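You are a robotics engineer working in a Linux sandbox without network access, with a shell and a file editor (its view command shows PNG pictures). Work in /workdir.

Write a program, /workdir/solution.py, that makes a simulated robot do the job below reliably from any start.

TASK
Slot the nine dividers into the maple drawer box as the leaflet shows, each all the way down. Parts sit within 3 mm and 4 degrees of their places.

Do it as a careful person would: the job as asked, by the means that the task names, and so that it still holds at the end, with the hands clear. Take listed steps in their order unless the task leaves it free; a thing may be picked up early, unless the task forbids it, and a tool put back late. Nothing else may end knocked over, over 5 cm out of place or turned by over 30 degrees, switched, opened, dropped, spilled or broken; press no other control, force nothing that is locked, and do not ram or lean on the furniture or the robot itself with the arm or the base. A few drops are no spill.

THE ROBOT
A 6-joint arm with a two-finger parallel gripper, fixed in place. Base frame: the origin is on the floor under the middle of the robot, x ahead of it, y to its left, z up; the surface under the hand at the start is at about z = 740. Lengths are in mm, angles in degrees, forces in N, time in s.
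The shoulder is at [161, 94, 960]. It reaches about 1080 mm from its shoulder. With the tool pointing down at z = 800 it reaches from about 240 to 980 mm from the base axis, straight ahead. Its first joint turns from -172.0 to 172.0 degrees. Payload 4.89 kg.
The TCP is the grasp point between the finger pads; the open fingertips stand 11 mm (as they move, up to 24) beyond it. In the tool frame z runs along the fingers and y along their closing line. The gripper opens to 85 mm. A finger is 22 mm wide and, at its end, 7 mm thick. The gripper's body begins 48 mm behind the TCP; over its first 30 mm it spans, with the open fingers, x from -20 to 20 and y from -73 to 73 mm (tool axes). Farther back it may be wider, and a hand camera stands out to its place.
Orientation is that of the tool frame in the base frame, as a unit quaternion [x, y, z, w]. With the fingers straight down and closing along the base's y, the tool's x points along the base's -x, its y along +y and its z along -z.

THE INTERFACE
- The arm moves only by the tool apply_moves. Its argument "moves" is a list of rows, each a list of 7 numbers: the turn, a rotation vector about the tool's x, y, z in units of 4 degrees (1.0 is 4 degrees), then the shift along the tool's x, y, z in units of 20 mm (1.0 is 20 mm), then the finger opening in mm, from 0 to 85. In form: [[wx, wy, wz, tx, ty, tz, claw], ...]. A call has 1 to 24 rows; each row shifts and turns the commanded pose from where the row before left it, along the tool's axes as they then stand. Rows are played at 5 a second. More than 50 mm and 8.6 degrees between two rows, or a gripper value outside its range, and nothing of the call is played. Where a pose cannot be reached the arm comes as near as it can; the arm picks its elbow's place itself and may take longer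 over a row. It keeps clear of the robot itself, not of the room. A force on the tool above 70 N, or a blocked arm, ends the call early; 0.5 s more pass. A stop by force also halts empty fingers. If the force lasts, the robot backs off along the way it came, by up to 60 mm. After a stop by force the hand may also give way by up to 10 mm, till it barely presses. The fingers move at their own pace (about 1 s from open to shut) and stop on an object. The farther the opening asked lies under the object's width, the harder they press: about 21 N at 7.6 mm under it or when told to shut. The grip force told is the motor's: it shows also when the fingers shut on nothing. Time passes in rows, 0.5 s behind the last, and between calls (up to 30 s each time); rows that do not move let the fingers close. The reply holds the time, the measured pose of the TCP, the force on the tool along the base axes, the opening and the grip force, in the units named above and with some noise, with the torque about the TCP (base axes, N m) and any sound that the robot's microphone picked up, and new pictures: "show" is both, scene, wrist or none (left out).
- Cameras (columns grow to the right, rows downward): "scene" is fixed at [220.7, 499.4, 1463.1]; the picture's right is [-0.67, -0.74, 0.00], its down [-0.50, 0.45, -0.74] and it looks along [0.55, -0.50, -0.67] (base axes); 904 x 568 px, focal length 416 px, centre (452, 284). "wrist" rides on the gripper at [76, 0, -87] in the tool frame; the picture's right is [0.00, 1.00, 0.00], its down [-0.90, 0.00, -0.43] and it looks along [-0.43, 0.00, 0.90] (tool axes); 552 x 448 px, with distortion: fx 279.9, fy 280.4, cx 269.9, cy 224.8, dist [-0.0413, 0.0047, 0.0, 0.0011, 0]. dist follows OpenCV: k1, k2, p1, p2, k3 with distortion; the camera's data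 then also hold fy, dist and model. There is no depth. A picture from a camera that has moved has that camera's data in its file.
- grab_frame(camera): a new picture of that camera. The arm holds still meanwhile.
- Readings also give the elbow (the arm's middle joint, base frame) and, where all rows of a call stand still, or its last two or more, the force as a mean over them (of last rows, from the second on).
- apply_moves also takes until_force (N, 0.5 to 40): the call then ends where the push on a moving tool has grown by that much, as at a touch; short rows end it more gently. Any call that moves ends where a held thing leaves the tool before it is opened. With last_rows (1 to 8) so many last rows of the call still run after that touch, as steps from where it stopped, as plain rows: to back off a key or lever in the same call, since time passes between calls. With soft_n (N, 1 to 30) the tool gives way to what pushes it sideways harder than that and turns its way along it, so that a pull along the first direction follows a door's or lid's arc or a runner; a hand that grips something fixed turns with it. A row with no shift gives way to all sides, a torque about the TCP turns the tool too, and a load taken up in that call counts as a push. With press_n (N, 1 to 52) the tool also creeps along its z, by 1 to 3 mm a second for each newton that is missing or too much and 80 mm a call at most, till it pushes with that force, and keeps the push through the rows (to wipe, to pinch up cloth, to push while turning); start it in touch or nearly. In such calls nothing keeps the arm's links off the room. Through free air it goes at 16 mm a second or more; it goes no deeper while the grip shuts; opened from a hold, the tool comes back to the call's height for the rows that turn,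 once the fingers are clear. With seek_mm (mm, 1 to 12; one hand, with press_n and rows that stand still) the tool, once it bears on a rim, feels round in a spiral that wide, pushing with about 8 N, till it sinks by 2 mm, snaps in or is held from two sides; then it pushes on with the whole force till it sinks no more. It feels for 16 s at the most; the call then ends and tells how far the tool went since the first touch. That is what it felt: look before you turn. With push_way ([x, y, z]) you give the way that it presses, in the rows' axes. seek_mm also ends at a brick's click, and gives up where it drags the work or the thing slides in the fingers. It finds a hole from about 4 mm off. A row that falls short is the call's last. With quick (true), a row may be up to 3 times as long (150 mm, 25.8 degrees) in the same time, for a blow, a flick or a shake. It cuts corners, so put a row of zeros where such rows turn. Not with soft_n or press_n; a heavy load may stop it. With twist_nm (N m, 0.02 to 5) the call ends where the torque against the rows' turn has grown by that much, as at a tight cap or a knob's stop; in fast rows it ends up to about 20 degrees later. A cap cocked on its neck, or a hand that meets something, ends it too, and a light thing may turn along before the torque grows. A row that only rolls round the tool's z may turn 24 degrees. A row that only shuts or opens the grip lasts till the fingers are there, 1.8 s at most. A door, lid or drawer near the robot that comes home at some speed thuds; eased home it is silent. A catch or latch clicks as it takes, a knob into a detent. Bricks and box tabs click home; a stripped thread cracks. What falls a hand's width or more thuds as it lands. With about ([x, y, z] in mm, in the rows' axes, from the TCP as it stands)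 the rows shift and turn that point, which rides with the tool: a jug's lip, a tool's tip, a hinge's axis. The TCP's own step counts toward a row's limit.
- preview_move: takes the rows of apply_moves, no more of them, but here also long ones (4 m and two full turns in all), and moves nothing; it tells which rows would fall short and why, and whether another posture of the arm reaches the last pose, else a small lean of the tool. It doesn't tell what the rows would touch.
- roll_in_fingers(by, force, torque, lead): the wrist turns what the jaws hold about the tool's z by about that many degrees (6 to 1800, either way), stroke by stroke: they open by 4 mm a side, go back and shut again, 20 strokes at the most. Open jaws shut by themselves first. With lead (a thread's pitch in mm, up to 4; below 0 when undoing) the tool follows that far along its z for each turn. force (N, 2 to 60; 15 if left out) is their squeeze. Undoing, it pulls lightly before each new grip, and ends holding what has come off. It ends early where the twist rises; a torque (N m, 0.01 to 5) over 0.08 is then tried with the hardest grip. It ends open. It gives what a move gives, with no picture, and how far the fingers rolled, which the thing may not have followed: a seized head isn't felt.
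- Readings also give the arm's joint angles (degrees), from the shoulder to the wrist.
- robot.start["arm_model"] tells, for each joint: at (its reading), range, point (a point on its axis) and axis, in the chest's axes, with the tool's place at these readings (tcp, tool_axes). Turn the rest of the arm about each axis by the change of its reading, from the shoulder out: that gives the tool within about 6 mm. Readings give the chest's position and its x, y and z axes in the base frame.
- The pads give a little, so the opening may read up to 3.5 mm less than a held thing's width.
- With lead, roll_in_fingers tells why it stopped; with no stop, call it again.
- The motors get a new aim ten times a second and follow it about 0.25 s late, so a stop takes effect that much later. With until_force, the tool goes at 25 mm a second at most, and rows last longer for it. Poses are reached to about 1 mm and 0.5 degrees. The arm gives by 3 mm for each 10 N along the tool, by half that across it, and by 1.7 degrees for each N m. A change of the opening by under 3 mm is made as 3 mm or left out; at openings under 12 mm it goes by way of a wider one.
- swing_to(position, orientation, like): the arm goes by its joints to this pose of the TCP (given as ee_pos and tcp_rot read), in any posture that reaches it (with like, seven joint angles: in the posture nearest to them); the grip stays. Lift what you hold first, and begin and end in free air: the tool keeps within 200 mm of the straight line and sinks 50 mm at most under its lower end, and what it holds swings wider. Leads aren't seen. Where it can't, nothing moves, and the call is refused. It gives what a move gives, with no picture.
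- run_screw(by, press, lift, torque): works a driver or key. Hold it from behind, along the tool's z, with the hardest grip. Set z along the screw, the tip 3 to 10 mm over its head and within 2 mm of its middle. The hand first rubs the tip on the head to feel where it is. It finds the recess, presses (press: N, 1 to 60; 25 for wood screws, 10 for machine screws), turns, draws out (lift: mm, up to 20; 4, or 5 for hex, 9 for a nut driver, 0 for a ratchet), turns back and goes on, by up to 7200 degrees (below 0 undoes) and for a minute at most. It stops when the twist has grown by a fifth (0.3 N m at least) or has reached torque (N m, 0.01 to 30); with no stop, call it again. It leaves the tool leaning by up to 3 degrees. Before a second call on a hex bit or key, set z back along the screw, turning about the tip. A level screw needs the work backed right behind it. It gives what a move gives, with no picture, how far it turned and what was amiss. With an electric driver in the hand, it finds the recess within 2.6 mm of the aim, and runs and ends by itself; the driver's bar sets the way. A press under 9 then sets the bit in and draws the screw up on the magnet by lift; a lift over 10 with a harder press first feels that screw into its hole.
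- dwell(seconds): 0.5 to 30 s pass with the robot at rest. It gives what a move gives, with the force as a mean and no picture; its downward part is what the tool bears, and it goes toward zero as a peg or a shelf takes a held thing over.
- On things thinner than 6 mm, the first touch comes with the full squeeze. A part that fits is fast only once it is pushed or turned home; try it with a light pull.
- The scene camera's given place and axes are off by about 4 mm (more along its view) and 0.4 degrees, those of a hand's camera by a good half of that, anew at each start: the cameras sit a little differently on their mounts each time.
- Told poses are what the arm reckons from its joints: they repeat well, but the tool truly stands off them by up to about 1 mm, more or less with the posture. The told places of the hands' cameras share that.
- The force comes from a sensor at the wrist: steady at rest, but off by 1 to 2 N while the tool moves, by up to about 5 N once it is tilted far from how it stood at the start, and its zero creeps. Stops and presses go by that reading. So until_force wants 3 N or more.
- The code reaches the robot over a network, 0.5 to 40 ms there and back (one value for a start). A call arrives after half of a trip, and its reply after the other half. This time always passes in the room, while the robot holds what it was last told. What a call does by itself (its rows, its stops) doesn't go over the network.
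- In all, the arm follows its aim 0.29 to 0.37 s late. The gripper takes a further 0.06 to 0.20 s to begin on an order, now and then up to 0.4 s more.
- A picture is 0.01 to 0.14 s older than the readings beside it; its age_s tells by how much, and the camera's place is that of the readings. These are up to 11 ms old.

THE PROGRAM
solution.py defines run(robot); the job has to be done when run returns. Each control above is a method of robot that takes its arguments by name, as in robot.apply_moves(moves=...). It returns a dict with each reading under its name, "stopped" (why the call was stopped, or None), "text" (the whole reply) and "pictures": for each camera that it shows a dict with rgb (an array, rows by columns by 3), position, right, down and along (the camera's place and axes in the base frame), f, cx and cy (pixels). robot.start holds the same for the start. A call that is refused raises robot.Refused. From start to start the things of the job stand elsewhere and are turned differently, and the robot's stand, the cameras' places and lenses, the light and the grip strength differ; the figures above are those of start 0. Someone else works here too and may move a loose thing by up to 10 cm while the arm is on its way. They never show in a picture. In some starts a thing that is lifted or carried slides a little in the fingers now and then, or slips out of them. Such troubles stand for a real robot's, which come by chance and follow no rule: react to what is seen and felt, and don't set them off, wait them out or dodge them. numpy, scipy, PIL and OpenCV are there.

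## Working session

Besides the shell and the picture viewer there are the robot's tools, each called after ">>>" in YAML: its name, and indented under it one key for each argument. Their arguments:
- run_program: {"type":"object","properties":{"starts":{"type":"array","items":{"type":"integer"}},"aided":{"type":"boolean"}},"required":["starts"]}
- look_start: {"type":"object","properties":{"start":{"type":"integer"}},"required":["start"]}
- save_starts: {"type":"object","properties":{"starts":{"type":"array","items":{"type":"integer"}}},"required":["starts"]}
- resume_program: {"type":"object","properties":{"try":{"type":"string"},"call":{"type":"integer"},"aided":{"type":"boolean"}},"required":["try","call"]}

Start 0 reads:
time_s: 0.0
ee_pos: [501.2, -278.7, 1098.4]
tcp_rot: [0.001, 1.0, 0.0, 0.0]
ft_force: [0.0, 0.0, 0.0]
moment: [0.0, 0.0, 0.0]
grip_width: 85.3
grip_force: 0.1
joint angles: [-47.2, 2.0, 0.0, 94.4, 96.4, 90.0, -47.1]
elbow: [75.0, -6.1, 1385.1]
chest position: [0.0, -0.1, 959.9]
chest axes: [[1.0, 0.0, 0.0], [0.0, 1.0, 0.0], [0.0, 0.0, 1.0]]
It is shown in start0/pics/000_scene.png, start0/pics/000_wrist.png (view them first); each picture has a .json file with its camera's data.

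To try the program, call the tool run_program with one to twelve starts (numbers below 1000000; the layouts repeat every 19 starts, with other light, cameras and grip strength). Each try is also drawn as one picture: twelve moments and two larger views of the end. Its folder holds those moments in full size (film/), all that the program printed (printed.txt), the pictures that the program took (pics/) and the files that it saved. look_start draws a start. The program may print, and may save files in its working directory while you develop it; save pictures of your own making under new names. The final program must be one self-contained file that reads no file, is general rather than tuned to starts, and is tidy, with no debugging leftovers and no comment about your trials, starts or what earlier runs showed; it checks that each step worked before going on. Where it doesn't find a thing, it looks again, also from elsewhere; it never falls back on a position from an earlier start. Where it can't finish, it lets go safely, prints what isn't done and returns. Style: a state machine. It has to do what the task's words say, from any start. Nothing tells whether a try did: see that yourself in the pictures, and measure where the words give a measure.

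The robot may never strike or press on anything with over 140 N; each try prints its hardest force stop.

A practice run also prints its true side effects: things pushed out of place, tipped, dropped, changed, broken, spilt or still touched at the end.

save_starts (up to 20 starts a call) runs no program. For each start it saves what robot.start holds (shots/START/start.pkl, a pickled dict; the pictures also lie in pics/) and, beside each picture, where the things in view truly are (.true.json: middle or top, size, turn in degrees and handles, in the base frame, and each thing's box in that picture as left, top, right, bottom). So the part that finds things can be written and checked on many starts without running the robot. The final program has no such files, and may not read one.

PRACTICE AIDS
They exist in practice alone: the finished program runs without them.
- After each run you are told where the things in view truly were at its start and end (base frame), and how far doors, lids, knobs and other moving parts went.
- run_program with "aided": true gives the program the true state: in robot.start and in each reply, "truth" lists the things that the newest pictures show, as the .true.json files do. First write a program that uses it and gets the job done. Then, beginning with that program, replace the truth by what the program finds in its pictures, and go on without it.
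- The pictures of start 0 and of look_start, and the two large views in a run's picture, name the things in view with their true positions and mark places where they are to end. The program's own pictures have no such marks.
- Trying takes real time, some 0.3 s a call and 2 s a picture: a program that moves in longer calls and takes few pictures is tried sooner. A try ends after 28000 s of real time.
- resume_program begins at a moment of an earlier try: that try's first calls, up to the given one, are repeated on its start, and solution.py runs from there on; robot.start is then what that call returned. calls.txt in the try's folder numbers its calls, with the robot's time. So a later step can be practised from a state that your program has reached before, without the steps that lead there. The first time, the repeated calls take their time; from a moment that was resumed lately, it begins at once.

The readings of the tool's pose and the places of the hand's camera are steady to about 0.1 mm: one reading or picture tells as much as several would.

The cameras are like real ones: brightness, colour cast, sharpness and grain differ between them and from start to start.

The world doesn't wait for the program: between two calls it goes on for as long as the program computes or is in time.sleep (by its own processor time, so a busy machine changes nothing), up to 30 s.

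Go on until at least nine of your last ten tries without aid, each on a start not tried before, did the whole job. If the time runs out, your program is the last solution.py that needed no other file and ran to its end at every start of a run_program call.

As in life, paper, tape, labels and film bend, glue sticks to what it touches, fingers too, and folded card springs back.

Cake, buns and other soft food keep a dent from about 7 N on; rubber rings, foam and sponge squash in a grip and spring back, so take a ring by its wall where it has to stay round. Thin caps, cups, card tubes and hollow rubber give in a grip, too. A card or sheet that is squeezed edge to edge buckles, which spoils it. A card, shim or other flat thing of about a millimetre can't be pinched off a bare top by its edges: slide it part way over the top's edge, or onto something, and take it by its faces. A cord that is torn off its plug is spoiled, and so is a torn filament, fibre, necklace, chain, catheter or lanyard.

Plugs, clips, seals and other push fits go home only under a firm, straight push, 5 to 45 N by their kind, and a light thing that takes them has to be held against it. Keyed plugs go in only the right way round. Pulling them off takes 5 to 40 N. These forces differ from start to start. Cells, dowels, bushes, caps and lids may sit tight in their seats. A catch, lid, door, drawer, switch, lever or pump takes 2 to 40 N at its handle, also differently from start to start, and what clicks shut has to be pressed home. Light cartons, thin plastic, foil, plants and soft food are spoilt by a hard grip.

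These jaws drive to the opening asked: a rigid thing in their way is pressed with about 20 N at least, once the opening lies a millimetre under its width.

```bash
cd /workdir; ls -laR . | head -50; cat start0/pics/*.json; python3 -c "import cv2, numpy, scipy; print(cv2.__version__, numpy.__version__, scipy.__version__)"; nproc; free -g
```

```text
.:
total 16
drwxr-xr-x  4 agent agent 4096 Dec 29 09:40 .
drwxr-xr-x 22 root  root  4096 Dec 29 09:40 ..
drwxr-xr-x  2 agent agent 4096 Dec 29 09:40 pics
drwxr-xr-x  3 agent agent 4096 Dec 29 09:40 start0

./pics:
total 8
drwxr-xr-x 2 agent agent 4096 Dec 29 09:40 .
drwxr-xr-x 4 agent agent 4096 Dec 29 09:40 ..

./start0:
total 12
drwxr-xr-x 3 agent agent 4096 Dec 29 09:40 .
drwxr-xr-x 4 agent agent 4096 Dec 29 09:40 ..
drwxr-xr-x 2 agent agent 4096 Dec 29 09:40 pics

./start0/pics:
total 1072
drwxr-xr-x 2 agent agent   4096 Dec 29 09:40 .
drwxr-xr-x 3 agent agent   4096 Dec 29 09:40 ..
-rw-r--r-- 1 agent agent    194 Jan  1  1970 000_scene.json
-rw-r--r-- 1 agent agent 762250 Jan  1  1970 000_scene.png
-rw-r--r-- 1 agent agent    267 Jan  1  1970 000_wrist.json
-rw-r--r-- 1 agent agent 311332 Jan  1  1970 000_wrist.png
{"position": [220.7, 499.4, 1463.1], "right": [-0.6693, -0.743, 0.0], "down": [-0.4978, 0.4484, -0.7424], "along": [0.5516, -0.4969, -0.67], "f": 415.8, "cx": 452.0, "cy": 284.0, "age_s": 0.034}{"position": [425.5, -278.1, 1185.6], "right": [0.0023, 1.0, 0.0008], "down": [0.9033, -0.0024, 0.429], "along": [0.429, -0.0003, -0.9033], "f": 279.9, "cx": 269.9, "cy": 224.8, "fy": 280.4, "dist": [-0.0413, 0.0047, 0.0, 0.0011, 0], "model": "radial", "age_s": 0.05}4.12.0 2.3.5 1.16.1
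2
               total        used        free      shared  buff/cache   available
Mem:               3           0           3           0           0           3
Swap:              0           0           0
```

View /workdir/start0/pics/000_scene.png

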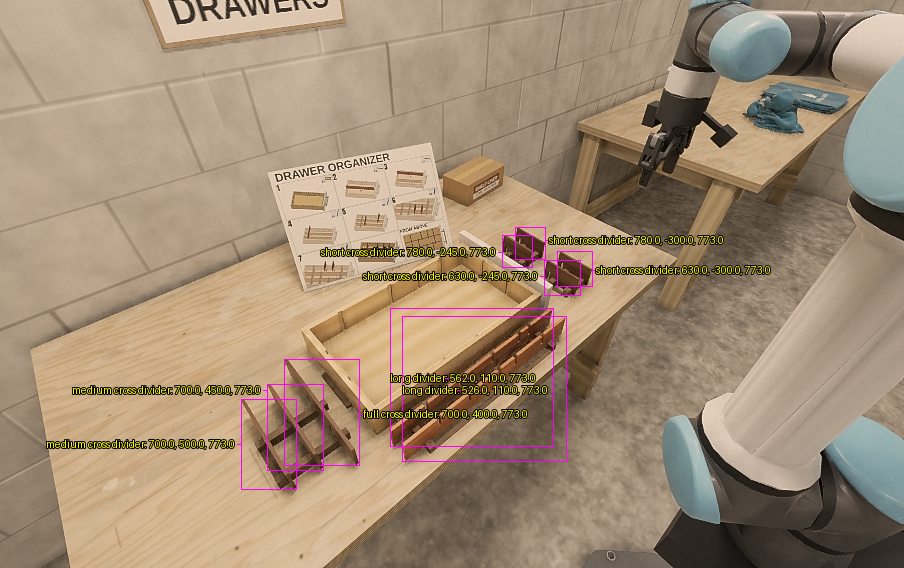

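View /workdir/start0/pics/000_wrist.png

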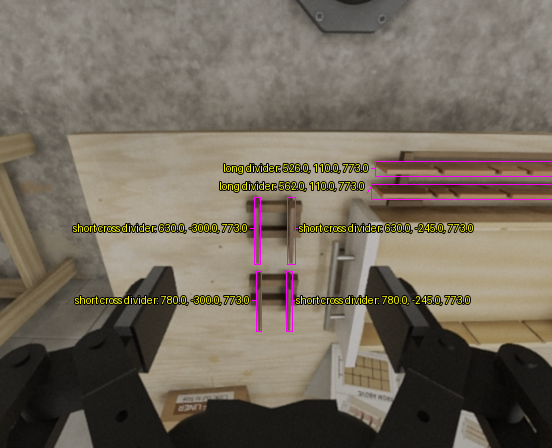

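>>> save_starts:
  starts: [0,1,2,3,4,5,6,7,8,9]

```text
shots/0: start.pkl, pics/000_scene.true.json, pics/000_wrist.true.json
shots/1: start.pkl, pics/000_scene.true.json, pics/000_wrist.true.json
shots/2: start.pkl, pics/000_scene.true.json, pics/000_wrist.true.json
shots/3: start.pkl, pics/000_scene.true.json, pics/000_wrist.true.json
shots/4: start.pkl, pics/000_scene.true.json, pics/000_wrist.true.json
shots/5: start.pkl, pics/000_scene.true.json, pics/000_wrist.true.json
shots/6: start.pkl, pics/000_scene.true.json, pics/000_wrist.true.json
shots/7: start.pkl, pics/000_scene.true.json, pics/000_wrist.true.json
shots/8: start.pkl, pics/000_scene.true.json, pics/000_wrist.true.json
shots/9: start.pkl, pics/000_scene.true.json, pics/000_wrist.true.json
```

>>> look_start:
  start: 1

```text
time_s: 0.0
ee_pos: [596.7, -150.7, 1032.1]
tcp_rot: [0.0, 1.0, 0.0, 0.0]
ft_force: [0.0, 0.0, 0.0]
moment: [0.0, 0.0, 0.0]
grip_width: 85.1
grip_force: 0.1
joint angles: [-29.6, 8.6, 0.0, 97.1, 105.7, 90.0, -29.6]
elbow: [119.0, -24.8, 1380.1]
chest position: [-0.1, -0.1, 960.0]
chest axes: [[1.0, 0.0, 0.0], [0.0, 1.0, 0.0], [0.0, 0.0, 1.0]]
pictures: runs/002_start1/pics/000_scene.png, runs/002_start1/pics/000_wrist.png
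```

>>> save_starts:
  starts: [10,11,12,13,14,15,16,17,18,19]

```text
shots/10: start.pkl, pics/000_scene.true.json, pics/000_wrist.true.json
shots/11: start.pkl, pics/000_scene.true.json, pics/000_wrist.true.json
shots/12: start.pkl, pics/000_scene.true.json, pics/000_wrist.true.json
shots/13: start.pkl, pics/000_scene.true.json, pics/000_wrist.true.json
shots/14: start.pkl, pics/000_scene.true.json, pics/000_wrist.true.json
shots/15: start.pkl, pics/000_scene.true.json, pics/000_wrist.true.json
shots/16: start.pkl, pics/000_scene.true.json, pics/000_wrist.true.json
shots/17: start.pkl, pics/000_scene.true.json, pics/000_wrist.true.json
shots/18: start.pkl, pics/000_scene.true.json, pics/000_wrist.true.json
shots/19: start.pkl, pics/000_scene.true.json, pics/000_wrist.true.json
```

```bash
cd /workdir; ls -R shots/0; cat shots/0/pics/000_scene.true.json; echo; cat shots/0/pics/000_wrist.true.json; echo; python3 -c "
import pickle
d=pickle.load(open('shots/0/start.pkl','rb'))
for k,v in d.items():
    if k=='pictures':
        for c,p in v.items():
            print(c,{a:(b if a!='rgb' else b.shape) for a,b in p.items()})
    else: print(k,v)
"
```

```text
shots/0:
pics
start.pkl

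shots/0/pics:
000_scene.json
000_scene.png
000_scene.true.json
000_wrist.json
000_wrist.png
000_wrist.true.json
{"time_s": 0.0, "things": [{"name": "long divider", "centre": [562.0, 110.0, 773.0], "size": [446.0, 6.0, 56.0], "yaw": -90.0, "tilt": 0, "foot_top_z": [745.0, 801.0], "box": [390, 308, 553, 446]}, {"name": "long divider", "centre": [526.0, 110.0, 773.0], "size": [446.0, 6.0, 56.0], "yaw": 90.0, "tilt": 0, "foot_top_z": [745.0, 801.0], "box": [402, 316, 566, 461]}, {"name": "full cross divider", "centre": [700.0, 400.0, 773.0], "size": [250.0, 6.0, 56.0], "yaw": 0.0, "tilt": 0, "foot_top_z": [745.0, 801.0], "box": [284, 359, 359, 465]}, {"name": "medium cross divider", "centre": [700.0, 450.0, 773.0], "size": [181.0, 6.0, 56.0], "yaw": 0.0, "tilt": 0, "foot_top_z": [745.0, 801.0], "box": [267, 384, 323, 470]}, {"name": "medium cross divider", "centre": [700.0, 500.0, 773.0], "size": [181.0, 6.0, 56.0], "yaw": 0.0, "tilt": 0, "foot_top_z": [745.0, 801.0], "box": [241, 399, 296, 489]}, {"name": "short cross divider", "centre": [630.0, -245.0, 773.0], "size": [97.0, 6.0, 56.0], "yaw": 0.0, "tilt": 0, "foot_top_z": [745.0, 801.0], "box": [544, 260, 580, 295]}, {"name": "short cross divider", "centre": [630.0, -300.0, 773.0], "size": [97.0, 6.0, 56.0], "yaw": 0.0, "tilt": 0, "foot_top_z": [745.0, 801.0], "box": [557, 251, 592, 286]}, {"name": "short cross divider", "centre": [780.0, -245.0, 773.0], "size": [97.0, 6.0, 56.0], "yaw": 0.0, "tilt": 0, "foot_top_z": [745.0, 801.0], "box": [502, 235, 532, 267]}, {"name": "short cross divider", "centre": [780.0, -300.0, 773.0], "size": [97.0, 6.0, 56.0], "yaw": 0.0, "tilt": 0, "foot_top_z": [745.0, 801.0], "box": [515, 227, 545, 259]}]}
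{"time_s": 0.0, "things": [{"name": "long divider", "centre": [562.0, 110.0, 773.0], "size": [446.0, 6.0, 56.0], "yaw": -90.0, "tilt": 0, "foot_top_z": [745.0, 801.0], "box": [371, 184, 561, 199]}, {"name": "long divider", "centre": [526.0, 110.0, 773.0], "size": [446.0, 6.0, 56.0], "yaw": 90.0, "tilt": 0, "foot_top_z": [745.0, 801.0], "box": [375, 161, 560, 176]}, {"name": "full cross divider", "centre": [700.0, 400.0, 773.0], "size": [250.0, 6.0, 56.0], "yaw": 0.0, "tilt": 0, "foot_top_z": [745.0, 801.0]}, {"name": "medium cross divider", "centre": [700.0, 450.0, 773.0], "size": [181.0, 6.0, 56.0], "yaw": 0.0, "tilt": 0, "foot_top_z": [745.0, 801.0]}, {"name": "medium cross divider", "centre": [700.0, 500.0, 773.0], "size": [181.0, 6.0, 56.0], "yaw": 0.0, "tilt": 0, "foot_top_z": [745.0, 801.0]}, {"name": "short cross divider", "centre": [630.0, -245.0, 773.0], "size": [97.0, 6.0, 56.0], "yaw": 0.0, "tilt": 0, "foot_top_z": [745.0, 801.0], "box": [287, 197, 295, 264]}, {"name": "short cross divider", "centre": [630.0, -300.0, 773.0], "size": [97.0, 6.0, 56.0], "yaw": 0.0, "tilt": 0, "foot_top_z": [745.0, 801.0], "box": [254, 197, 260, 264]}, {"name": "short cross divider", "centre": [780.0, -245.0, 773.0], "size": [97.0, 6.0, 56.0], "yaw": 0.0, "tilt": 0, "foot_top_z": [745.0, 801.0], "box": [286, 271, 292, 331]}, {"name": "short cross divider", "centre": [780.0, -300.0, 773.0], "size": [97.0, 6.0, 56.0], "yaw": 0.0, "tilt": 0, "foot_top_z": [745.0, 801.0], "box": [256, 271, 261, 331]}]}
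stopped None
text time_s: 0.0
ee_pos: [501.2, -278.7, 1098.4]
tcp_rot: [0.001, 1.0, 0.0, 0.0]
ft_force: [0.0, 0.0, 0.0]
moment: [0.0, 0.0, 0.0]
grip_width: 85.3
grip_force: 0.1
joint angles: [-47.2, 2.0, 0.0, 94.4, 96.4, 90.0, -47.1]
elbow: [75.0, -6.1, 1385.1]
chest position: [0.0, -0.1, 959.9]
chest axes: [[1.0, 0.0, 0.0], [0.0, 1.0, 0.0], [0.0, 0.0, 1.0]]
time_s 0.0
ee_pos [501.2, -278.7, 1098.4]
tcp_rot [0.001, 1.0, 0.0, 0.0]
ft_force [0.0, 0.0, 0.0]
moment [0.0, 0.0, 0.0]
grip_width 85.3
grip_force 0.1
joint angles [-47.2, 2.0, 0.0, 94.4, 96.4, 90.0, -47.1]
elbow [75.0, -6.1, 1385.1]
chest position [0.0, -0.1, 959.9]
chest axes [[1.0, 0.0, 0.0], [0.0, 1.0, 0.0], [0.0, 0.0, 1.0]]
scene {'position': array([ 220.7,  499.4, 1463.1]), 'right': array([-0.6693, -0.743 ,  0.    ]), 'down': array([-0.4978,  0.4484, -0.7424]), 'along': array([ 0.5516, -0.4969, -0.67  ]), 'f': 415.8, 'cx': 452.0, 'cy': 284.0, 'age_s': 0.034, 'rgb': (568, 904, 3)}
wrist {'position': array([ 425.5, -278.1, 1185.6]), 'right': array([2.3e-03, 1.0e+00, 8.0e-04]), 'down': array([ 0.9033, -0.0024,  0.429 ]), 'along': array([ 4.290e-01, -3.000e-04, -9.033e-01]), 'f': 279.9, 'cx': 269.9, 'cy': 224.8, 'fy': 280.4, 'dist': array([-0.0413,  0.0047,  0.    ,  0.0011,  0.    ]), 'model': 'radial', 'age_s': 0.05, 'rgb': (448, 552, 3)}
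arm_model {'at': [-47.16, 2.03, 0.0, 94.44, 96.42, 89.99, -47.1], 'range': [[-170.0, 170.0], [-95.0, 112.0], [0.0, 0.0], [2.0, 164.0], [-66.0, 273.0], [-170.0, 170.0], [-175.0, 175.0]], 'point': [[60.0, 0.0, 0.0], [161.2, 93.8, 0.0], [161.2, 93.8, 0.0], [75.4, -6.3, 424.7], [340.2, -291.9, 380.6], [433.3, -205.5, 380.6], [501.3, -278.8, 280.5]], 'axis': [[0.0, 0.0, 1.0], [0.7332, 0.68, 0.0], [0.0, 0.0, 0.0], [0.7332, 0.68, 0.0], [-0.7332, -0.68, 0.0], [-0.68, 0.7332, 0.0009], [-0.0005, 0.0008, -1.0]], 'slides': [False, False, False, False, False, False, False], 'tcp': [501.2, -278.6, 138.4], 'tool_axes': [[-1.0, 0.0011, 0.0005], [0.0011, 1.0, 0.0008], [-0.0005, 0.0008, -1.0]]}
```

View /workdir/runs/002_start1/pics/000_scene.png

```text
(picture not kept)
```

```bash
cd /workdir; python3 -c "
import pickle,json
for s in range(20):
    d=pickle.load(open(f'shots/{s}/start.pkl','rb'))
    print('---',s,d['ee_pos'],d['tcp_rot'],d['joint angles'],d['chest position'],d['arm_model']['point'][1], d['pictures']['scene']['position'],d['pictures']['scene']['f'],d['pictures']['wrist']['f'],d['pictures']['wrist']['rgb'].shape)
    seen={}
    for c in ['scene','wrist']:
        for t in json.load(open(f'shots/{s}/pics/000_{c}.true.json'))['things']:
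            seen[(t['name'],tuple(t['centre']))]=t
    for k,t in seen.items():
        print('   ',{a:b for a,b in t.items() if a not in('box','foot_top_z','tilt')})
"
```

```text
--- 0 [501.2, -278.7, 1098.4] [0.001, 1.0, 0.0, 0.0] [-47.2, 2.0, 0.0, 94.4, 96.4, 90.0, -47.1] [0.0, -0.1, 959.9] [161.2, 93.8, 0.0] [ 220.7  499.4 1463.1] 415.8 279.9 (448, 552, 3)
    {'name': 'long divider', 'centre': [562.0, 110.0, 773.0], 'size': [446.0, 6.0, 56.0], 'yaw': -90.0}
    {'name': 'long divider', 'centre': [526.0, 110.0, 773.0], 'size': [446.0, 6.0, 56.0], 'yaw': 90.0}
    {'name': 'full cross divider', 'centre': [700.0, 400.0, 773.0], 'size': [250.0, 6.0, 56.0], 'yaw': 0.0}
    {'name': 'medium cross divider', 'centre': [700.0, 450.0, 773.0], 'size': [181.0, 6.0, 56.0], 'yaw': 0.0}
    {'name': 'medium cross divider', 'centre': [700.0, 500.0, 773.0], 'size': [181.0, 6.0, 56.0], 'yaw': 0.0}
    {'name': 'short cross divider', 'centre': [630.0, -245.0, 773.0], 'size': [97.0, 6.0, 56.0], 'yaw': 0.0}
    {'name': 'short cross divider', 'centre': [630.0, -300.0, 773.0], 'size': [97.0, 6.0, 56.0], 'yaw': 0.0}
    {'name': 'short cross divider', 'centre': [780.0, -245.0, 773.0], 'size': [97.0, 6.0, 56.0], 'yaw': 0.0}
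    {'name': 'short cross divider', 'centre': [780.0, -300.0, 773.0], 'size': [97.0, 6.0, 56.0], 'yaw': 0.0}
--- 1 [596.7, -150.7, 1032.1] [0.0, 1.0, 0.0, 0.0] [-29.6, 8.6, 0.0, 97.1, 105.7, 90.0, -29.6] [-0.1, -0.1, 960.0] [128.1, 120.0, 0.0] [ 400.8  649.5 1463.1] 366.4 279.9 (448, 552, 3)
    {'name': 'long divider', 'centre': [662.0, 10.0, 773.0], 'size': [446.0, 6.0, 56.0], 'yaw': -90.0}
    {'name': 'long divider', 'centre': [626.0, 10.0, 773.0], 'size': [446.0, 6.0, 56.0], 'yaw': 90.0}
    {'name': 'full cross divider', 'centre': [800.0, 300.0, 773.0], 'size': [250.0, 6.0, 56.0], 'yaw': 0.0}
    {'name': 'medium cross divider', 'centre': [800.0, 350.0, 773.0], 'size': [181.0, 6.0, 56.0], 'yaw': 0.0}
    {'name': 'medium cross divider', 'centre': [800.0, 400.0, 773.0], 'size': [181.0, 6.0, 56.0], 'yaw': 0.0}
    {'name': 'short cross divider', 'centre': [730.0, -345.0, 773.0], 'size': [97.0, 6.0, 56.0], 'yaw': 0.0}
    {'name': 'short cross divider', 'centre': [730.0, -400.0, 773.0], 'size': [97.0, 6.0, 56.0], 'yaw': 0.0}
    {'name': 'short cross divider', 'centre': [880.0, -345.0, 773.0], 'size': [97.0, 6.0, 56.0], 'yaw': 0.0}
    {'name': 'short cross divider', 'centre': [880.0, -400.0, 773.0], 'size': [97.0, 6.0, 56.0], 'yaw': 0.0}
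    {'name': 'maple drawer box', 'centre': [835.0, -18.0, 789.0], 'size': [522.0, 296.0, 98.0], 'yaw': -90.0}
--- 2 [512.2, -37.0, 1033.6] [0.0, 1.0, 0.0, -0.001] [-21.9, -5.8, 0.0, 111.7, 105.7, 90.0, -21.9] [-0.0, 0.1, 960.1] [111.4, 128.1, 0.0] [  50.8 -649.6 1463.1] 436.1 279.9 (448, 552, 3)
    {'name': 'long divider', 'centre': [612.0, 160.0, 773.0], 'size': [446.0, 6.0, 56.0], 'yaw': -90.0}
    {'name': 'long divider', 'centre': [576.0, 160.0, 773.0], 'size': [446.0, 6.0, 56.0], 'yaw': 90.0}
    {'name': 'full cross divider', 'centre': [750.0, 450.0, 773.0], 'size': [250.0, 6.0, 56.0], 'yaw': 0.0}
    {'name': 'medium cross divider', 'centre': [750.0, 500.0, 773.0], 'size': [181.0, 6.0, 56.0], 'yaw': 0.0}
    {'name': 'medium cross divider', 'centre': [750.0, 550.0, 773.0], 'size': [181.0, 6.0, 56.0], 'yaw': 0.0}
    {'name': 'short cross divider', 'centre': [680.0, -195.0, 773.0], 'size': [97.0, 6.0, 56.0], 'yaw': 0.0}
    {'name': 'short cross divider', 'centre': [680.0, -250.0, 773.0], 'size': [97.0, 6.0, 56.0], 'yaw': 0.0}
    {'name': 'short cross divider', 'centre': [830.0, -195.0, 773.0], 'size': [97.0, 6.0, 56.0], 'yaw': 0.0}
    {'name': 'short cross divider', 'centre': [830.0, -250.0, 773.0], 'size': [97.0, 6.0, 56.0], 'yaw': 0.0}
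    {'name': 'maple drawer box', 'centre': [785.0, 132.0, 789.0], 'size': [522.0, 296.0, 98.0], 'yaw': -90.0}
--- 3 [403.4, -227.3, 1003.7] [-0.002, 1.0, 0.0, 0.0] [-52.5, -10.8, 0.0, 120.4, 109.6, 90.1, -52.6] [0.1, -0.0, 960.0] [169.4, 84.1, 0.0] [ 221.   649.6 1303.1] 302.9 279.9 (448, 552, 3)
    {'name': 'long divider', 'centre': [512.0, 160.0, 773.0], 'size': [446.0, 6.0, 56.0], 'yaw': -90.0}
    {'name': 'long divider', 'centre': [476.0, 160.0, 773.0], 'size': [446.0, 6.0, 56.0], 'yaw': 90.0}
    {'name': 'full cross divider', 'centre': [650.0, 450.0, 773.0], 'size': [250.0, 6.0, 56.0], 'yaw': 0.0}
    {'name': 'medium cross divider', 'centre': [650.0, 500.0, 773.0], 'size': [181.0, 6.0, 56.0], 'yaw': 0.0}
    {'name': 'medium cross divider', 'centre': [650.0, 550.0, 773.0], 'size': [181.0, 6.0, 56.0], 'yaw': 0.0}
    {'name': 'short cross divider', 'centre': [580.0, -195.0, 773.0], 'size': [97.0, 6.0, 56.0], 'yaw': 0.0}
    {'name': 'short cross divider', 'centre': [580.0, -250.0, 773.0], 'size': [97.0, 6.0, 56.0], 'yaw': 0.0}
    {'name': 'short cross divider', 'centre': [730.0, -195.0, 773.0], 'size': [97.0, 6.0, 56.0], 'yaw': 0.0}
    {'name': 'short cross divider', 'centre': [730.0, -250.0, 773.0], 'size': [97.0, 6.0, 56.0], 'yaw': 0.0}
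--- 4 [304.0, 326.8, 1100.3] [-0.001, 1.0, 0.001, 0.0] [34.0, -14.4, 0.0, 108.7, 94.3, 89.9, 33.9] [-0.0, 0.1, 960.0] [-17.2, 114.4, 0.0] [ 220.7 -499.3 1303.1] 358.7 279.9 (448, 552, 3)
    {'name': 'long divider', 'centre': [662.0, 60.0, 773.0], 'size': [446.0, 6.0, 56.0], 'yaw': -90.0}
    {'name': 'long divider', 'centre': [626.0, 60.0, 773.0], 'size': [446.0, 6.0, 56.0], 'yaw': 90.0}
    {'name': 'full cross divider', 'centre': [800.0, 350.0, 773.0], 'size': [250.0, 6.0, 56.0], 'yaw': 0.0}
    {'name': 'medium cross divider', 'centre': [800.0, 400.0, 773.0], 'size': [181.0, 6.0, 56.0], 'yaw': 0.0}
    {'name': 'medium cross divider', 'centre': [800.0, 450.0, 773.0], 'size': [181.0, 6.0, 56.0], 'yaw': 0.0}
    {'name': 'short cross divider', 'centre': [730.0, -295.0, 773.0], 'size': [97.0, 6.0, 56.0], 'yaw': 0.0}
    {'name': 'short cross divider', 'centre': [730.0, -350.0, 773.0], 'size': [97.0, 6.0, 56.0], 'yaw': 0.0}
    {'name': 'short cross divider', 'centre': [880.0, -295.0, 773.0], 'size': [97.0, 6.0, 56.0], 'yaw': 0.0}
    {'name': 'short cross divider', 'centre': [880.0, -350.0, 773.0], 'size': [97.0, 6.0, 56.0], 'yaw': 0.0}
--- 5 [334.9, 401.1, 1075.9] [-0.001, 1.0, 0.0, 0.0] [39.6, -2.6, 0.0, 102.3, 99.8, 90.0, 39.5] [0.0, 0.1, 960.1] [-28.0, 106.3, 0.0] [ 221.4 -648.7 1303. ] 390.7 279.9 (448, 552, 3)
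    {'name': 'long divider', 'centre': [612.0, 110.0, 773.0], 'size': [446.0, 6.0, 56.0], 'yaw': -90.0}
    {'name': 'long divider', 'centre': [576.0, 110.0, 773.0], 'size': [446.0, 6.0, 56.0], 'yaw': 90.0}
    {'name': 'full cross divider', 'centre': [750.0, 400.0, 773.0], 'size': [250.0, 6.0, 56.0], 'yaw': 0.0}
    {'name': 'medium cross divider', 'centre': [750.0, 450.0, 773.0], 'size': [181.0, 6.0, 56.0], 'yaw': 0.0}
    {'name': 'medium cross divider', 'centre': [750.0, 500.0, 773.0], 'size': [181.0, 6.0, 56.0], 'yaw': 0.0}
    {'name': 'short cross divider', 'centre': [680.0, -245.0, 773.0], 'size': [97.0, 6.0, 56.0], 'yaw': 0.0}
    {'name': 'short cross divider', 'centre': [680.0, -300.0, 773.0], 'size': [97.0, 6.0, 56.0], 'yaw': 0.0}
    {'name': 'short cross divider', 'centre': [830.0, -245.0, 773.0], 'size': [97.0, 6.0, 56.0], 'yaw': 0.0}
    {'name': 'short cross divider', 'centre': [830.0, -300.0, 773.0], 'size': [97.0, 6.0, 56.0], 'yaw': 0.0}
--- 6 [388.2, -295.7, 1041.5] [0.0, 1.0, 0.0, 0.0] [-59.7, -8.0, 0.0, 112.4, 104.4, 90.0, -59.7] [-0.0, 0.0, 960.0] [179.1, 69.7, 0.0] [ 400.1 -499.4 1462.8] 415.4 279.9 (448, 552, 3)
    {'name': 'long divider', 'centre': [612.0, 110.0, 773.0], 'size': [446.0, 6.0, 56.0], 'yaw': -90.0}
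    {'name': 'long divider', 'centre': [576.0, 110.0, 773.0], 'size': [446.0, 6.0, 56.0], 'yaw': 90.0}
    {'name': 'full cross divider', 'centre': [750.0, 400.0, 773.0], 'size': [250.0, 6.0, 56.0], 'yaw': 0.0}
    {'name': 'medium cross divider', 'centre': [750.0, 450.0, 773.0], 'size': [181.0, 6.0, 56.0], 'yaw': 0.0}
    {'name': 'medium cross divider', 'centre': [750.0, 500.0, 773.0], 'size': [181.0, 6.0, 56.0], 'yaw': 0.0}
    {'name': 'short cross divider', 'centre': [680.0, -245.0, 773.0], 'size': [97.0, 6.0, 56.0], 'yaw': 0.0}
    {'name': 'short cross divider', 'centre': [680.0, -300.0, 773.0], 'size': [97.0, 6.0, 56.0], 'yaw': 0.0}
    {'name': 'short cross divider', 'centre': [830.0, -245.0, 773.0], 'size': [97.0, 6.0, 56.0], 'yaw': 0.0}
    {'name': 'short cross divider', 'centre': [830.0, -300.0, 773.0], 'size': [97.0, 6.0, 56.0], 'yaw': 0.0}
--- 7 [470.9, -238.7, 1046.0] [0.0, 1.0, 0.0, 0.0] [-46.5, -3.2, 0.0, 107.4, 104.2, 90.0, -46.5] [-0.1, -0.2, 959.9] [160.2, 94.9, 0.0] [ 220.5  499.2 1463. ] 368.3 279.9 (448, 552, 3)
    {'name': 'long divider', 'centre': [612.0, 110.0, 773.0], 'size': [446.0, 6.0, 56.0], 'yaw': -90.0}
    {'name': 'long divider', 'centre': [576.0, 110.0, 773.0], 'size': [446.0, 6.0, 56.0], 'yaw': 90.0}
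    {'name': 'full cross divider', 'centre': [750.0, 400.0, 773.0], 'size': [250.0, 6.0, 56.0], 'yaw': 0.0}
    {'name': 'medium cross divider', 'centre': [750.0, 450.0, 773.0], 'size': [181.0, 6.0, 56.0], 'yaw': 0.0}
    {'name': 'medium cross divider', 'centre': [750.0, 500.0, 773.0], 'size': [181.0, 6.0, 56.0], 'yaw': 0.0}
    {'name': 'short cross divider', 'centre': [680.0, -245.0, 773.0], 'size': [97.0, 6.0, 56.0], 'yaw': 0.0}
    {'name': 'short cross divider', 'centre': [680.0, -300.0, 773.0], 'size': [97.0, 6.0, 56.0], 'yaw': 0.0}
    {'name': 'short cross divider', 'centre': [830.0, -245.0, 773.0], 'size': [97.0, 6.0, 56.0], 'yaw': 0.0}
    {'name': 'short cross divider', 'centre': [830.0, -300.0, 773.0], 'size': [97.0, 6.0, 56.0], 'yaw': 0.0}
--- 8 [451.0, -222.6, 1064.2] [0.001, 1.0, -0.001, -0.001] [-46.9, -7.4, 0.0, 108.5, 101.1, 90.1, -46.9] [-0.0, -0.0, 959.9] [160.8, 94.3, 0.0] [ 220.8  499.5 1463.1] 412.6 279.9 (448, 552, 3)
    {'name': 'long divider', 'centre': [712.0, 110.0, 773.0], 'size': [446.0, 6.0, 56.0], 'yaw': -90.0}
    {'name': 'long divider', 'centre': [676.0, 110.0, 773.0], 'size': [446.0, 6.0, 56.0], 'yaw': 90.0}
    {'name': 'full cross divider', 'centre': [850.0, 400.0, 773.0], 'size': [250.0, 6.0, 56.0], 'yaw': 0.0}
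    {'name': 'medium cross divider', 'centre': [850.0, 450.0, 773.0], 'size': [181.0, 6.0, 56.0], 'yaw': 0.0}
    {'name': 'medium cross divider', 'centre': [850.0, 500.0, 773.0], 'size': [181.0, 6.0, 56.0], 'yaw': 0.0}
    {'name': 'short cross divider', 'centre': [780.0, -245.0, 773.0], 'size': [97.0, 6.0, 56.0], 'yaw': 0.0}
    {'name': 'short cross divider', 'centre': [780.0, -300.0, 773.0], 'size': [97.0, 6.0, 56.0], 'yaw': 0.0}
    {'name': 'short cross divider', 'centre': [930.0, -245.0, 773.0], 'size': [97.0, 6.0, 56.0], 'yaw': 0.0}
    {'name': 'short cross divider', 'centre': [930.0, -300.0, 773.0], 'size': [97.0, 6.0, 56.0], 'yaw': 0.0}
--- 9 [387.6, 263.8, 1036.5] [0.0, 1.0, 0.0, -0.001] [20.3, -10.9, 0.0, 115.5, 104.5, 89.9, 20.2] [0.2, -0.0, 960.0] [12.1, 129.4, 0.0] [  50.9 -649.1 1463.6] 395.1 279.9 (448, 552, 3)
    {'name': 'long divider', 'centre': [612.0, 160.0, 773.0], 'size': [446.0, 6.0, 56.0], 'yaw': -90.0}
    {'name': 'long divider', 'centre': [552.0, 142.0, 768.0], 'size': [446.0, 6.0, 56.0], 'yaw': 90.0}
    {'name': 'full cross divider', 'centre': [750.0, 450.0, 773.0], 'size': [250.0, 6.0, 56.0], 'yaw': 0.0}
    {'name': 'medium cross divider', 'centre': [750.0, 500.0, 773.0], 'size': [181.0, 6.0, 56.0], 'yaw': 0.0}
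    {'name': 'medium cross divider', 'centre': [750.0, 550.0, 773.0], 'size': [181.0, 6.0, 56.0], 'yaw': 0.0}
    {'name': 'short cross divider', 'centre': [680.0, -195.0, 773.0], 'size': [97.0, 6.0, 56.0], 'yaw': 0.0}
    {'name': 'short cross divider', 'centre': [680.0, -250.0, 773.0], 'size': [97.0, 6.0, 56.0], 'yaw': 0.0}
    {'name': 'short cross divider', 'centre': [830.0, -195.0, 773.0], 'size': [97.0, 6.0, 56.0], 'yaw': 0.0}
    {'name': 'short cross divider', 'centre': [830.0, -250.0, 773.0], 'size': [97.0, 6.0, 56.0], 'yaw': 0.0}
--- 10 [569.9, 81.8, 1043.0] [0.001, 1.0, 0.0, 0.0] [-5.9, 2.6, 0.0, 102.0, 104.7, 90.1, -5.8] [0.1, -0.1, 960.1] [74.1, 137.3, 0.0] [  51.1 -649.6 1463.4] 454.6 279.9 (448, 552, 3)
    {'name': 'long divider', 'centre': [512.0, 110.0, 773.0], 'size': [446.0, 6.0, 56.0], 'yaw': -90.0}
    {'name': 'long divider', 'centre': [476.0, 110.0, 773.0], 'size': [446.0, 6.0, 56.0], 'yaw': 90.0}
    {'name': 'full cross divider', 'centre': [650.0, 400.0, 773.0], 'size': [250.0, 6.0, 56.0], 'yaw': 0.0}
    {'name': 'medium cross divider', 'centre': [650.0, 450.0, 773.0], 'size': [181.0, 6.0, 56.0], 'yaw': 0.0}
    {'name': 'medium cross divider', 'centre': [650.0, 500.0, 773.0], 'size': [181.0, 6.0, 56.0], 'yaw': 0.0}
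    {'name': 'short cross divider', 'centre': [580.0, -245.0, 773.0], 'size': [97.0, 6.0, 56.0], 'yaw': 0.0}
    {'name': 'short cross divider', 'centre': [580.0, -300.0, 773.0], 'size': [97.0, 6.0, 56.0], 'yaw': 0.0}
    {'name': 'short cross divider', 'centre': [730.0, -245.0, 773.0], 'size': [97.0, 6.0, 56.0], 'yaw': 0.0}
    {'name': 'short cross divider', 'centre': [730.0, -300.0, 773.0], 'size': [97.0, 6.0, 56.0], 'yaw': 0.0}
    {'name': 'maple drawer box', 'centre': [685.0, 82.0, 789.0], 'size': [522.0, 296.0, 98.0], 'yaw': -90.0}
--- 11 [412.0, 193.2, 1044.4] [0.0, 1.0, 0.0, 0.0] [9.2, -14.2, 0.0, 116.8, 102.6, 90.0, 9.2] [0.2, -0.1, 959.9] [37.8, 136.2, 0.0] [ 220.3 -499.  1303.1] 394.2 279.9 (448, 552, 3)
    {'name': 'long divider', 'centre': [512.0, 110.0, 773.0], 'size': [446.0, 6.0, 56.0], 'yaw': -90.0}
    {'name': 'long divider', 'centre': [476.0, 110.0, 773.0], 'size': [446.0, 6.0, 56.0], 'yaw': 90.0}
    {'name': 'full cross divider', 'centre': [650.0, 400.0, 773.0], 'size': [250.0, 6.0, 56.0], 'yaw': 0.0}
    {'name': 'medium cross divider', 'centre': [650.0, 450.0, 773.0], 'size': [181.0, 6.0, 56.0], 'yaw': 0.0}
    {'name': 'medium cross divider', 'centre': [650.0, 500.0, 773.0], 'size': [181.0, 6.0, 56.0], 'yaw': 0.0}
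    {'name': 'short cross divider', 'centre': [580.0, -245.0, 773.0], 'size': [97.0, 6.0, 56.0], 'yaw': 0.0}
    {'name': 'short cross divider', 'centre': [580.0, -300.0, 773.0], 'size': [97.0, 6.0, 56.0], 'yaw': 0.0}
    {'name': 'short cross divider', 'centre': [730.0, -245.0, 773.0], 'size': [97.0, 6.0, 56.0], 'yaw': 0.0}
    {'name': 'short cross divider', 'centre': [730.0, -300.0, 773.0], 'size': [97.0, 6.0, 56.0], 'yaw': 0.0}
    {'name': 'maple drawer box', 'centre': [685.0, 82.0, 789.0], 'size': [522.0, 296.0, 98.0], 'yaw': -90.0}
--- 12 [531.5, 173.9, 1007.4] [0.0, 1.0, 0.0, 0.0] [4.8, 2.2, 0.0, 108.0, 110.2, 90.0, 4.8] [0.0, 0.2, 960.0] [48.5, 137.5, 0.0] [  50.7 -649.1 1303.3] 401.2 279.9 (448, 552, 3)
    {'name': 'long divider', 'centre': [562.0, 160.0, 773.0], 'size': [446.0, 6.0, 56.0], 'yaw': -90.0}
    {'name': 'long divider', 'centre': [526.0, 160.0, 773.0], 'size': [446.0, 6.0, 56.0], 'yaw': 90.0}
    {'name': 'full cross divider', 'centre': [700.0, 450.0, 773.0], 'size': [250.0, 6.0, 56.0], 'yaw': 0.0}
    {'name': 'medium cross divider', 'centre': [700.0, 500.0, 773.0], 'size': [181.0, 6.0, 56.0], 'yaw': 0.0}
    {'name': 'medium cross divider', 'centre': [700.0, 550.0, 773.0], 'size': [181.0, 6.0, 56.0], 'yaw': 0.0}
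    {'name': 'short cross divider', 'centre': [630.0, -195.0, 773.0], 'size': [97.0, 6.0, 56.0], 'yaw': 0.0}
    {'name': 'short cross divider', 'centre': [630.0, -250.0, 773.0], 'size': [97.0, 6.0, 56.0], 'yaw': 0.0}
    {'name': 'short cross divider', 'centre': [780.0, -195.0, 773.0], 'size': [97.0, 6.0, 56.0], 'yaw': 0.0}
    {'name': 'short cross divider', 'centre': [780.0, -250.0, 773.0], 'size': [97.0, 6.0, 56.0], 'yaw': 0.0}
    {'name': 'maple drawer box', 'centre': [735.0, 132.0, 789.0], 'size': [522.0, 296.0, 98.0], 'yaw': -90.0}
--- 13 [590.0, -100.7, 1068.5] [0.0, 1.0, 0.0, 0.0] [-25.1, 5.1, 0.0, 95.6, 100.7, 90.0, -25.2] [0.0, -0.1, 959.8] [118.6, 124.9, 0.0] [ 220.7  499.5 1462.9] 417.5 279.9 (448, 552, 3)
    {'name': 'long divider', 'centre': [512.0, 110.0, 773.0], 'size': [446.0, 6.0, 56.0], 'yaw': -90.0}
    {'name': 'long divider', 'centre': [476.0, 110.0, 773.0], 'size': [446.0, 6.0, 56.0], 'yaw': 90.0}
    {'name': 'full cross divider', 'centre': [650.0, 400.0, 773.0], 'size': [250.0, 6.0, 56.0], 'yaw': 0.0}
    {'name': 'medium cross divider', 'centre': [650.0, 450.0, 773.0], 'size': [181.0, 6.0, 56.0], 'yaw': 0.0}
    {'name': 'medium cross divider', 'centre': [650.0, 500.0, 773.0], 'size': [181.0, 6.0, 56.0], 'yaw': 0.0}
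    {'name': 'short cross divider', 'centre': [580.0, -245.0, 773.0], 'size': [97.0, 6.0, 56.0], 'yaw': 0.0}
    {'name': 'short cross divider', 'centre': [580.0, -300.0, 773.0], 'size': [97.0, 6.0, 56.0], 'yaw': 0.0}
    {'name': 'short cross divider', 'centre': [730.0, -245.0, 773.0], 'size': [97.0, 6.0, 56.0], 'yaw': 0.0}
    {'name': 'short cross divider', 'centre': [730.0, -300.0, 773.0], 'size': [97.0, 6.0, 56.0], 'yaw': 0.0}
    {'name': 'maple drawer box', 'centre': [685.0, 82.0, 789.0], 'size': [522.0, 296.0, 98.0], 'yaw': -90.0}
--- 14 [397.1, 347.5, 1042.7] [0.001, 1.0, 0.0, 0.0] [29.8, -1.8, 0.0, 106.6, 104.8, 90.0, 29.8] [-0.1, -0.0, 959.9] [-8.6, 119.7, 0.0] [ 220.8 -499.3 1303.2] 412.0 279.9 (448, 552, 3)
    {'name': 'long divider', 'centre': [562.0, 60.0, 773.0], 'size': [446.0, 6.0, 56.0], 'yaw': -90.0}
    {'name': 'long divider', 'centre': [526.0, 60.0, 773.0], 'size': [446.0, 6.0, 56.0], 'yaw': 90.0}
    {'name': 'full cross divider', 'centre': [700.0, 350.0, 773.0], 'size': [250.0, 6.0, 56.0], 'yaw': 0.0}
    {'name': 'medium cross divider', 'centre': [700.0, 400.0, 773.0], 'size': [181.0, 6.0, 56.0], 'yaw': 0.0}
    {'name': 'medium cross divider', 'centre': [700.0, 450.0, 773.0], 'size': [181.0, 6.0, 56.0], 'yaw': 0.0}
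    {'name': 'short cross divider', 'centre': [630.0, -295.0, 773.0], 'size': [97.0, 6.0, 56.0], 'yaw': 0.0}
    {'name': 'short cross divider', 'centre': [630.0, -350.0, 773.0], 'size': [97.0, 6.0, 56.0], 'yaw': 0.0}
    {'name': 'short cross divider', 'centre': [780.0, -295.0, 773.0], 'size': [97.0, 6.0, 56.0], 'yaw': 0.0}
    {'name': 'short cross divider', 'centre': [780.0, -350.0, 773.0], 'size': [97.0, 6.0, 56.0], 'yaw': 0.0}
--- 15 [449.8, 221.9, 1012.8] [-0.001, 1.0, 0.001, -0.001] [12.2, -5.7, 0.0, 114.7, 108.9, 89.9, 12.1] [0.1, 0.1, 959.9] [30.9, 134.9, 0.0] [ 400.7 -499.4 1462.9] 437.0 279.9 (448, 552, 3)
    {'name': 'long divider', 'centre': [612.0, 60.0, 773.0], 'size': [446.0, 6.0, 56.0], 'yaw': -90.0}
    {'name': 'long divider', 'centre': [576.0, 60.0, 773.0], 'size': [446.0, 6.0, 56.0], 'yaw': 90.0}
    {'name': 'full cross divider', 'centre': [750.0, 350.0, 773.0], 'size': [250.0, 6.0, 56.0], 'yaw': 0.0}
    {'name': 'medium cross divider', 'centre': [750.0, 400.0, 773.0], 'size': [181.0, 6.0, 56.0], 'yaw': 0.0}
    {'name': 'medium cross divider', 'centre': [750.0, 450.0, 773.0], 'size': [181.0, 6.0, 56.0], 'yaw': 0.0}
    {'name': 'short cross divider', 'centre': [680.0, -295.0, 773.0], 'size': [97.0, 6.0, 56.0], 'yaw': 0.0}
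    {'name': 'short cross divider', 'centre': [680.0, -350.0, 773.0], 'size': [97.0, 6.0, 56.0], 'yaw': 0.0}
    {'name': 'short cross divider', 'centre': [830.0, -295.0, 773.0], 'size': [97.0, 6.0, 56.0], 'yaw': 0.0}
    {'name': 'short cross divider', 'centre': [830.0, -350.0, 773.0], 'size': [97.0, 6.0, 56.0], 'yaw': 0.0}
--- 16 [425.0, -294.6, 1064.6] [0.0, 1.0, 0.0, 0.0] [-55.5, -4.7, 0.0, 106.0, 101.3, 90.1, -55.5] [0.0, -0.1, 959.9] [173.7, 78.2, 0.0] [ 400.1  649.2 1462.9] 423.5 279.9 (448, 552, 3)
    {'name': 'long divider', 'centre': [512.0, 110.0, 773.0], 'size': [446.0, 6.0, 56.0], 'yaw': -90.0}
    {'name': 'long divider', 'centre': [476.0, 110.0, 773.0], 'size': [446.0, 6.0, 56.0], 'yaw': 90.0}
    {'name': 'full cross divider', 'centre': [650.0, 400.0, 773.0], 'size': [250.0, 6.0, 56.0], 'yaw': 0.0}
    {'name': 'medium cross divider', 'centre': [650.0, 450.0, 773.0], 'size': [181.0, 6.0, 56.0], 'yaw': 0.0}
    {'name': 'medium cross divider', 'centre': [650.0, 500.0, 773.0], 'size': [181.0, 6.0, 56.0], 'yaw': 0.0}
    {'name': 'short cross divider', 'centre': [580.0, -245.0, 773.0], 'size': [97.0, 6.0, 56.0], 'yaw': 0.0}
    {'name': 'short cross divider', 'centre': [580.0, -300.0, 773.0], 'size': [97.0, 6.0, 56.0], 'yaw': 0.0}
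    {'name': 'short cross divider', 'centre': [730.0, -245.0, 773.0], 'size': [97.0, 6.0, 56.0], 'yaw': 0.0}
    {'name': 'short cross divider', 'centre': [730.0, -300.0, 773.0], 'size': [97.0, 6.0, 56.0], 'yaw': 0.0}
--- 17 [350.0, 350.8, 1058.8] [0.002, 1.0, -0.001, 0.0] [33.4, -6.5, 0.0, 108.5, 101.9, 90.1, 33.5] [0.1, -0.1, 960.0] [-15.9, 115.3, 0.0] [ 400.7 -499.5 1463.1] 305.3 279.9 (448, 552, 3)
    {'name': 'long divider', 'centre': [712.0, 60.0, 773.0], 'size': [446.0, 6.0, 56.0], 'yaw': -90.0}
    {'name': 'long divider', 'centre': [676.0, 60.0, 773.0], 'size': [446.0, 6.0, 56.0], 'yaw': 90.0}
    {'name': 'full cross divider', 'centre': [850.0, 350.0, 773.0], 'size': [250.0, 6.0, 56.0], 'yaw': 0.0}
    {'name': 'medium cross divider', 'centre': [850.0, 400.0, 773.0], 'size': [181.0, 6.0, 56.0], 'yaw': 0.0}
    {'name': 'medium cross divider', 'centre': [850.0, 450.0, 773.0], 'size': [181.0, 6.0, 56.0], 'yaw': 0.0}
    {'name': 'short cross divider', 'centre': [780.0, -295.0, 773.0], 'size': [97.0, 6.0, 56.0], 'yaw': 0.0}
    {'name': 'short cross divider', 'centre': [780.0, -350.0, 773.0], 'size': [97.0, 6.0, 56.0], 'yaw': 0.0}
    {'name': 'short cross divider', 'centre': [930.0, -295.0, 773.0], 'size': [97.0, 6.0, 56.0], 'yaw': 0.0}
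    {'name': 'short cross divider', 'centre': [930.0, -350.0, 773.0], 'size': [97.0, 6.0, 56.0], 'yaw': 0.0}
--- 18 [613.4, 24.2, 1053.8] [0.0, 1.0, 0.0, -0.001] [-11.5, 7.5, 0.0, 95.1, 102.5, 90.0, -11.5] [0.0, 0.2, 960.1] [87.5, 135.2, 0.0] [ 220.2 -649.1 1463. ] 354.8 279.9 (448, 552, 3)
    {'name': 'long divider', 'centre': [712.0, 160.0, 773.0], 'size': [446.0, 6.0, 56.0], 'yaw': -90.0}
    {'name': 'long divider', 'centre': [676.0, 160.0, 773.0], 'size': [446.0, 6.0, 56.0], 'yaw': 90.0}
    {'name': 'full cross divider', 'centre': [850.0, 450.0, 773.0], 'size': [250.0, 6.0, 56.0], 'yaw': 0.0}
    {'name': 'medium cross divider', 'centre': [850.0, 500.0, 773.0], 'size': [181.0, 6.0, 56.0], 'yaw': 0.0}
    {'name': 'medium cross divider', 'centre': [850.0, 550.0, 773.0], 'size': [181.0, 6.0, 56.0], 'yaw': 0.0}
    {'name': 'short cross divider', 'centre': [780.0, -195.0, 773.0], 'size': [97.0, 6.0, 56.0], 'yaw': 0.0}
    {'name': 'short cross divider', 'centre': [780.0, -250.0, 773.0], 'size': [97.0, 6.0, 56.0], 'yaw': 0.0}
    {'name': 'short cross divider', 'centre': [930.0, -195.0, 773.0], 'size': [97.0, 6.0, 56.0], 'yaw': 0.0}
    {'name': 'short cross divider', 'centre': [930.0, -250.0, 773.0], 'size': [97.0, 6.0, 56.0], 'yaw': 0.0}
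    {'name': 'maple drawer box', 'centre': [885.0, 132.0, 789.0], 'size': [522.0, 296.0, 98.0], 'yaw': -90.0}
--- 19 [543.8, -269.8, 1075.4] [0.0, 1.0, 0.0, 0.0] [-43.1, 6.9, 0.0, 92.6, 99.4, 90.0, -43.1] [0.2, 0.2, 959.8] [154.4, 100.7, 0.0] [ 221.3  497.7 1461. ] 430.6 279.9 (448, 552, 3)
    {'name': 'long divider', 'centre': [562.0, 110.0, 773.0], 'size': [446.0, 6.0, 56.0], 'yaw': -90.0}
    {'name': 'long divider', 'centre': [526.0, 110.0, 773.0], 'size': [446.0, 6.0, 56.0], 'yaw': 90.0}
    {'name': 'full cross divider', 'centre': [700.0, 400.0, 773.0], 'size': [250.0, 6.0, 56.0], 'yaw': 0.0}
    {'name': 'medium cross divider', 'centre': [700.0, 450.0, 773.0], 'size': [181.0, 6.0, 56.0], 'yaw': 0.0}
    {'name': 'medium cross divider', 'centre': [700.0, 500.0, 773.0], 'size': [181.0, 6.0, 56.0], 'yaw': 0.0}
    {'name': 'short cross divider', 'centre': [630.0, -245.0, 773.0], 'size': [97.0, 6.0, 56.0], 'yaw': 0.0}
    {'name': 'short cross divider', 'centre': [630.0, -300.0, 773.0], 'size': [97.0, 6.0, 56.0], 'yaw': 0.0}
    {'name': 'short cross divider', 'centre': [780.0, -245.0, 773.0], 'size': [97.0, 6.0, 56.0], 'yaw': 0.0}
    {'name': 'short cross divider', 'centre': [780.0, -300.0, 773.0], 'size': [97.0, 6.0, 56.0], 'yaw': 0.0}
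```

```bash
cd /workdir; mkdir -p v; python3 -c "
import cv2,numpy as np
for k in range(2):
    ims=[cv2.resize(cv2.imread(f'shots/{s}/pics/000_scene.png'),(603,379),interpolation=cv2.INTER_AREA) for s in range(k*9+1,k*9+10)]
    cv2.imwrite(f'v/sc{k}.png',np.vstack([np.hstack(ims[i*3:i*3+3]) for i in range(3)]))
ims=[cv2.resize(cv2.imread(f'shots/{s}/pics/000_wrist.png'),(368,299),interpolation=cv2.INTER_AREA) for s in range(20)]
cv2.imwrite(f'v/wr.png',np.vstack([np.hstack(ims[i*5:i*5+5]) for i in range(4)]))
"
```

```text
(no output)
```

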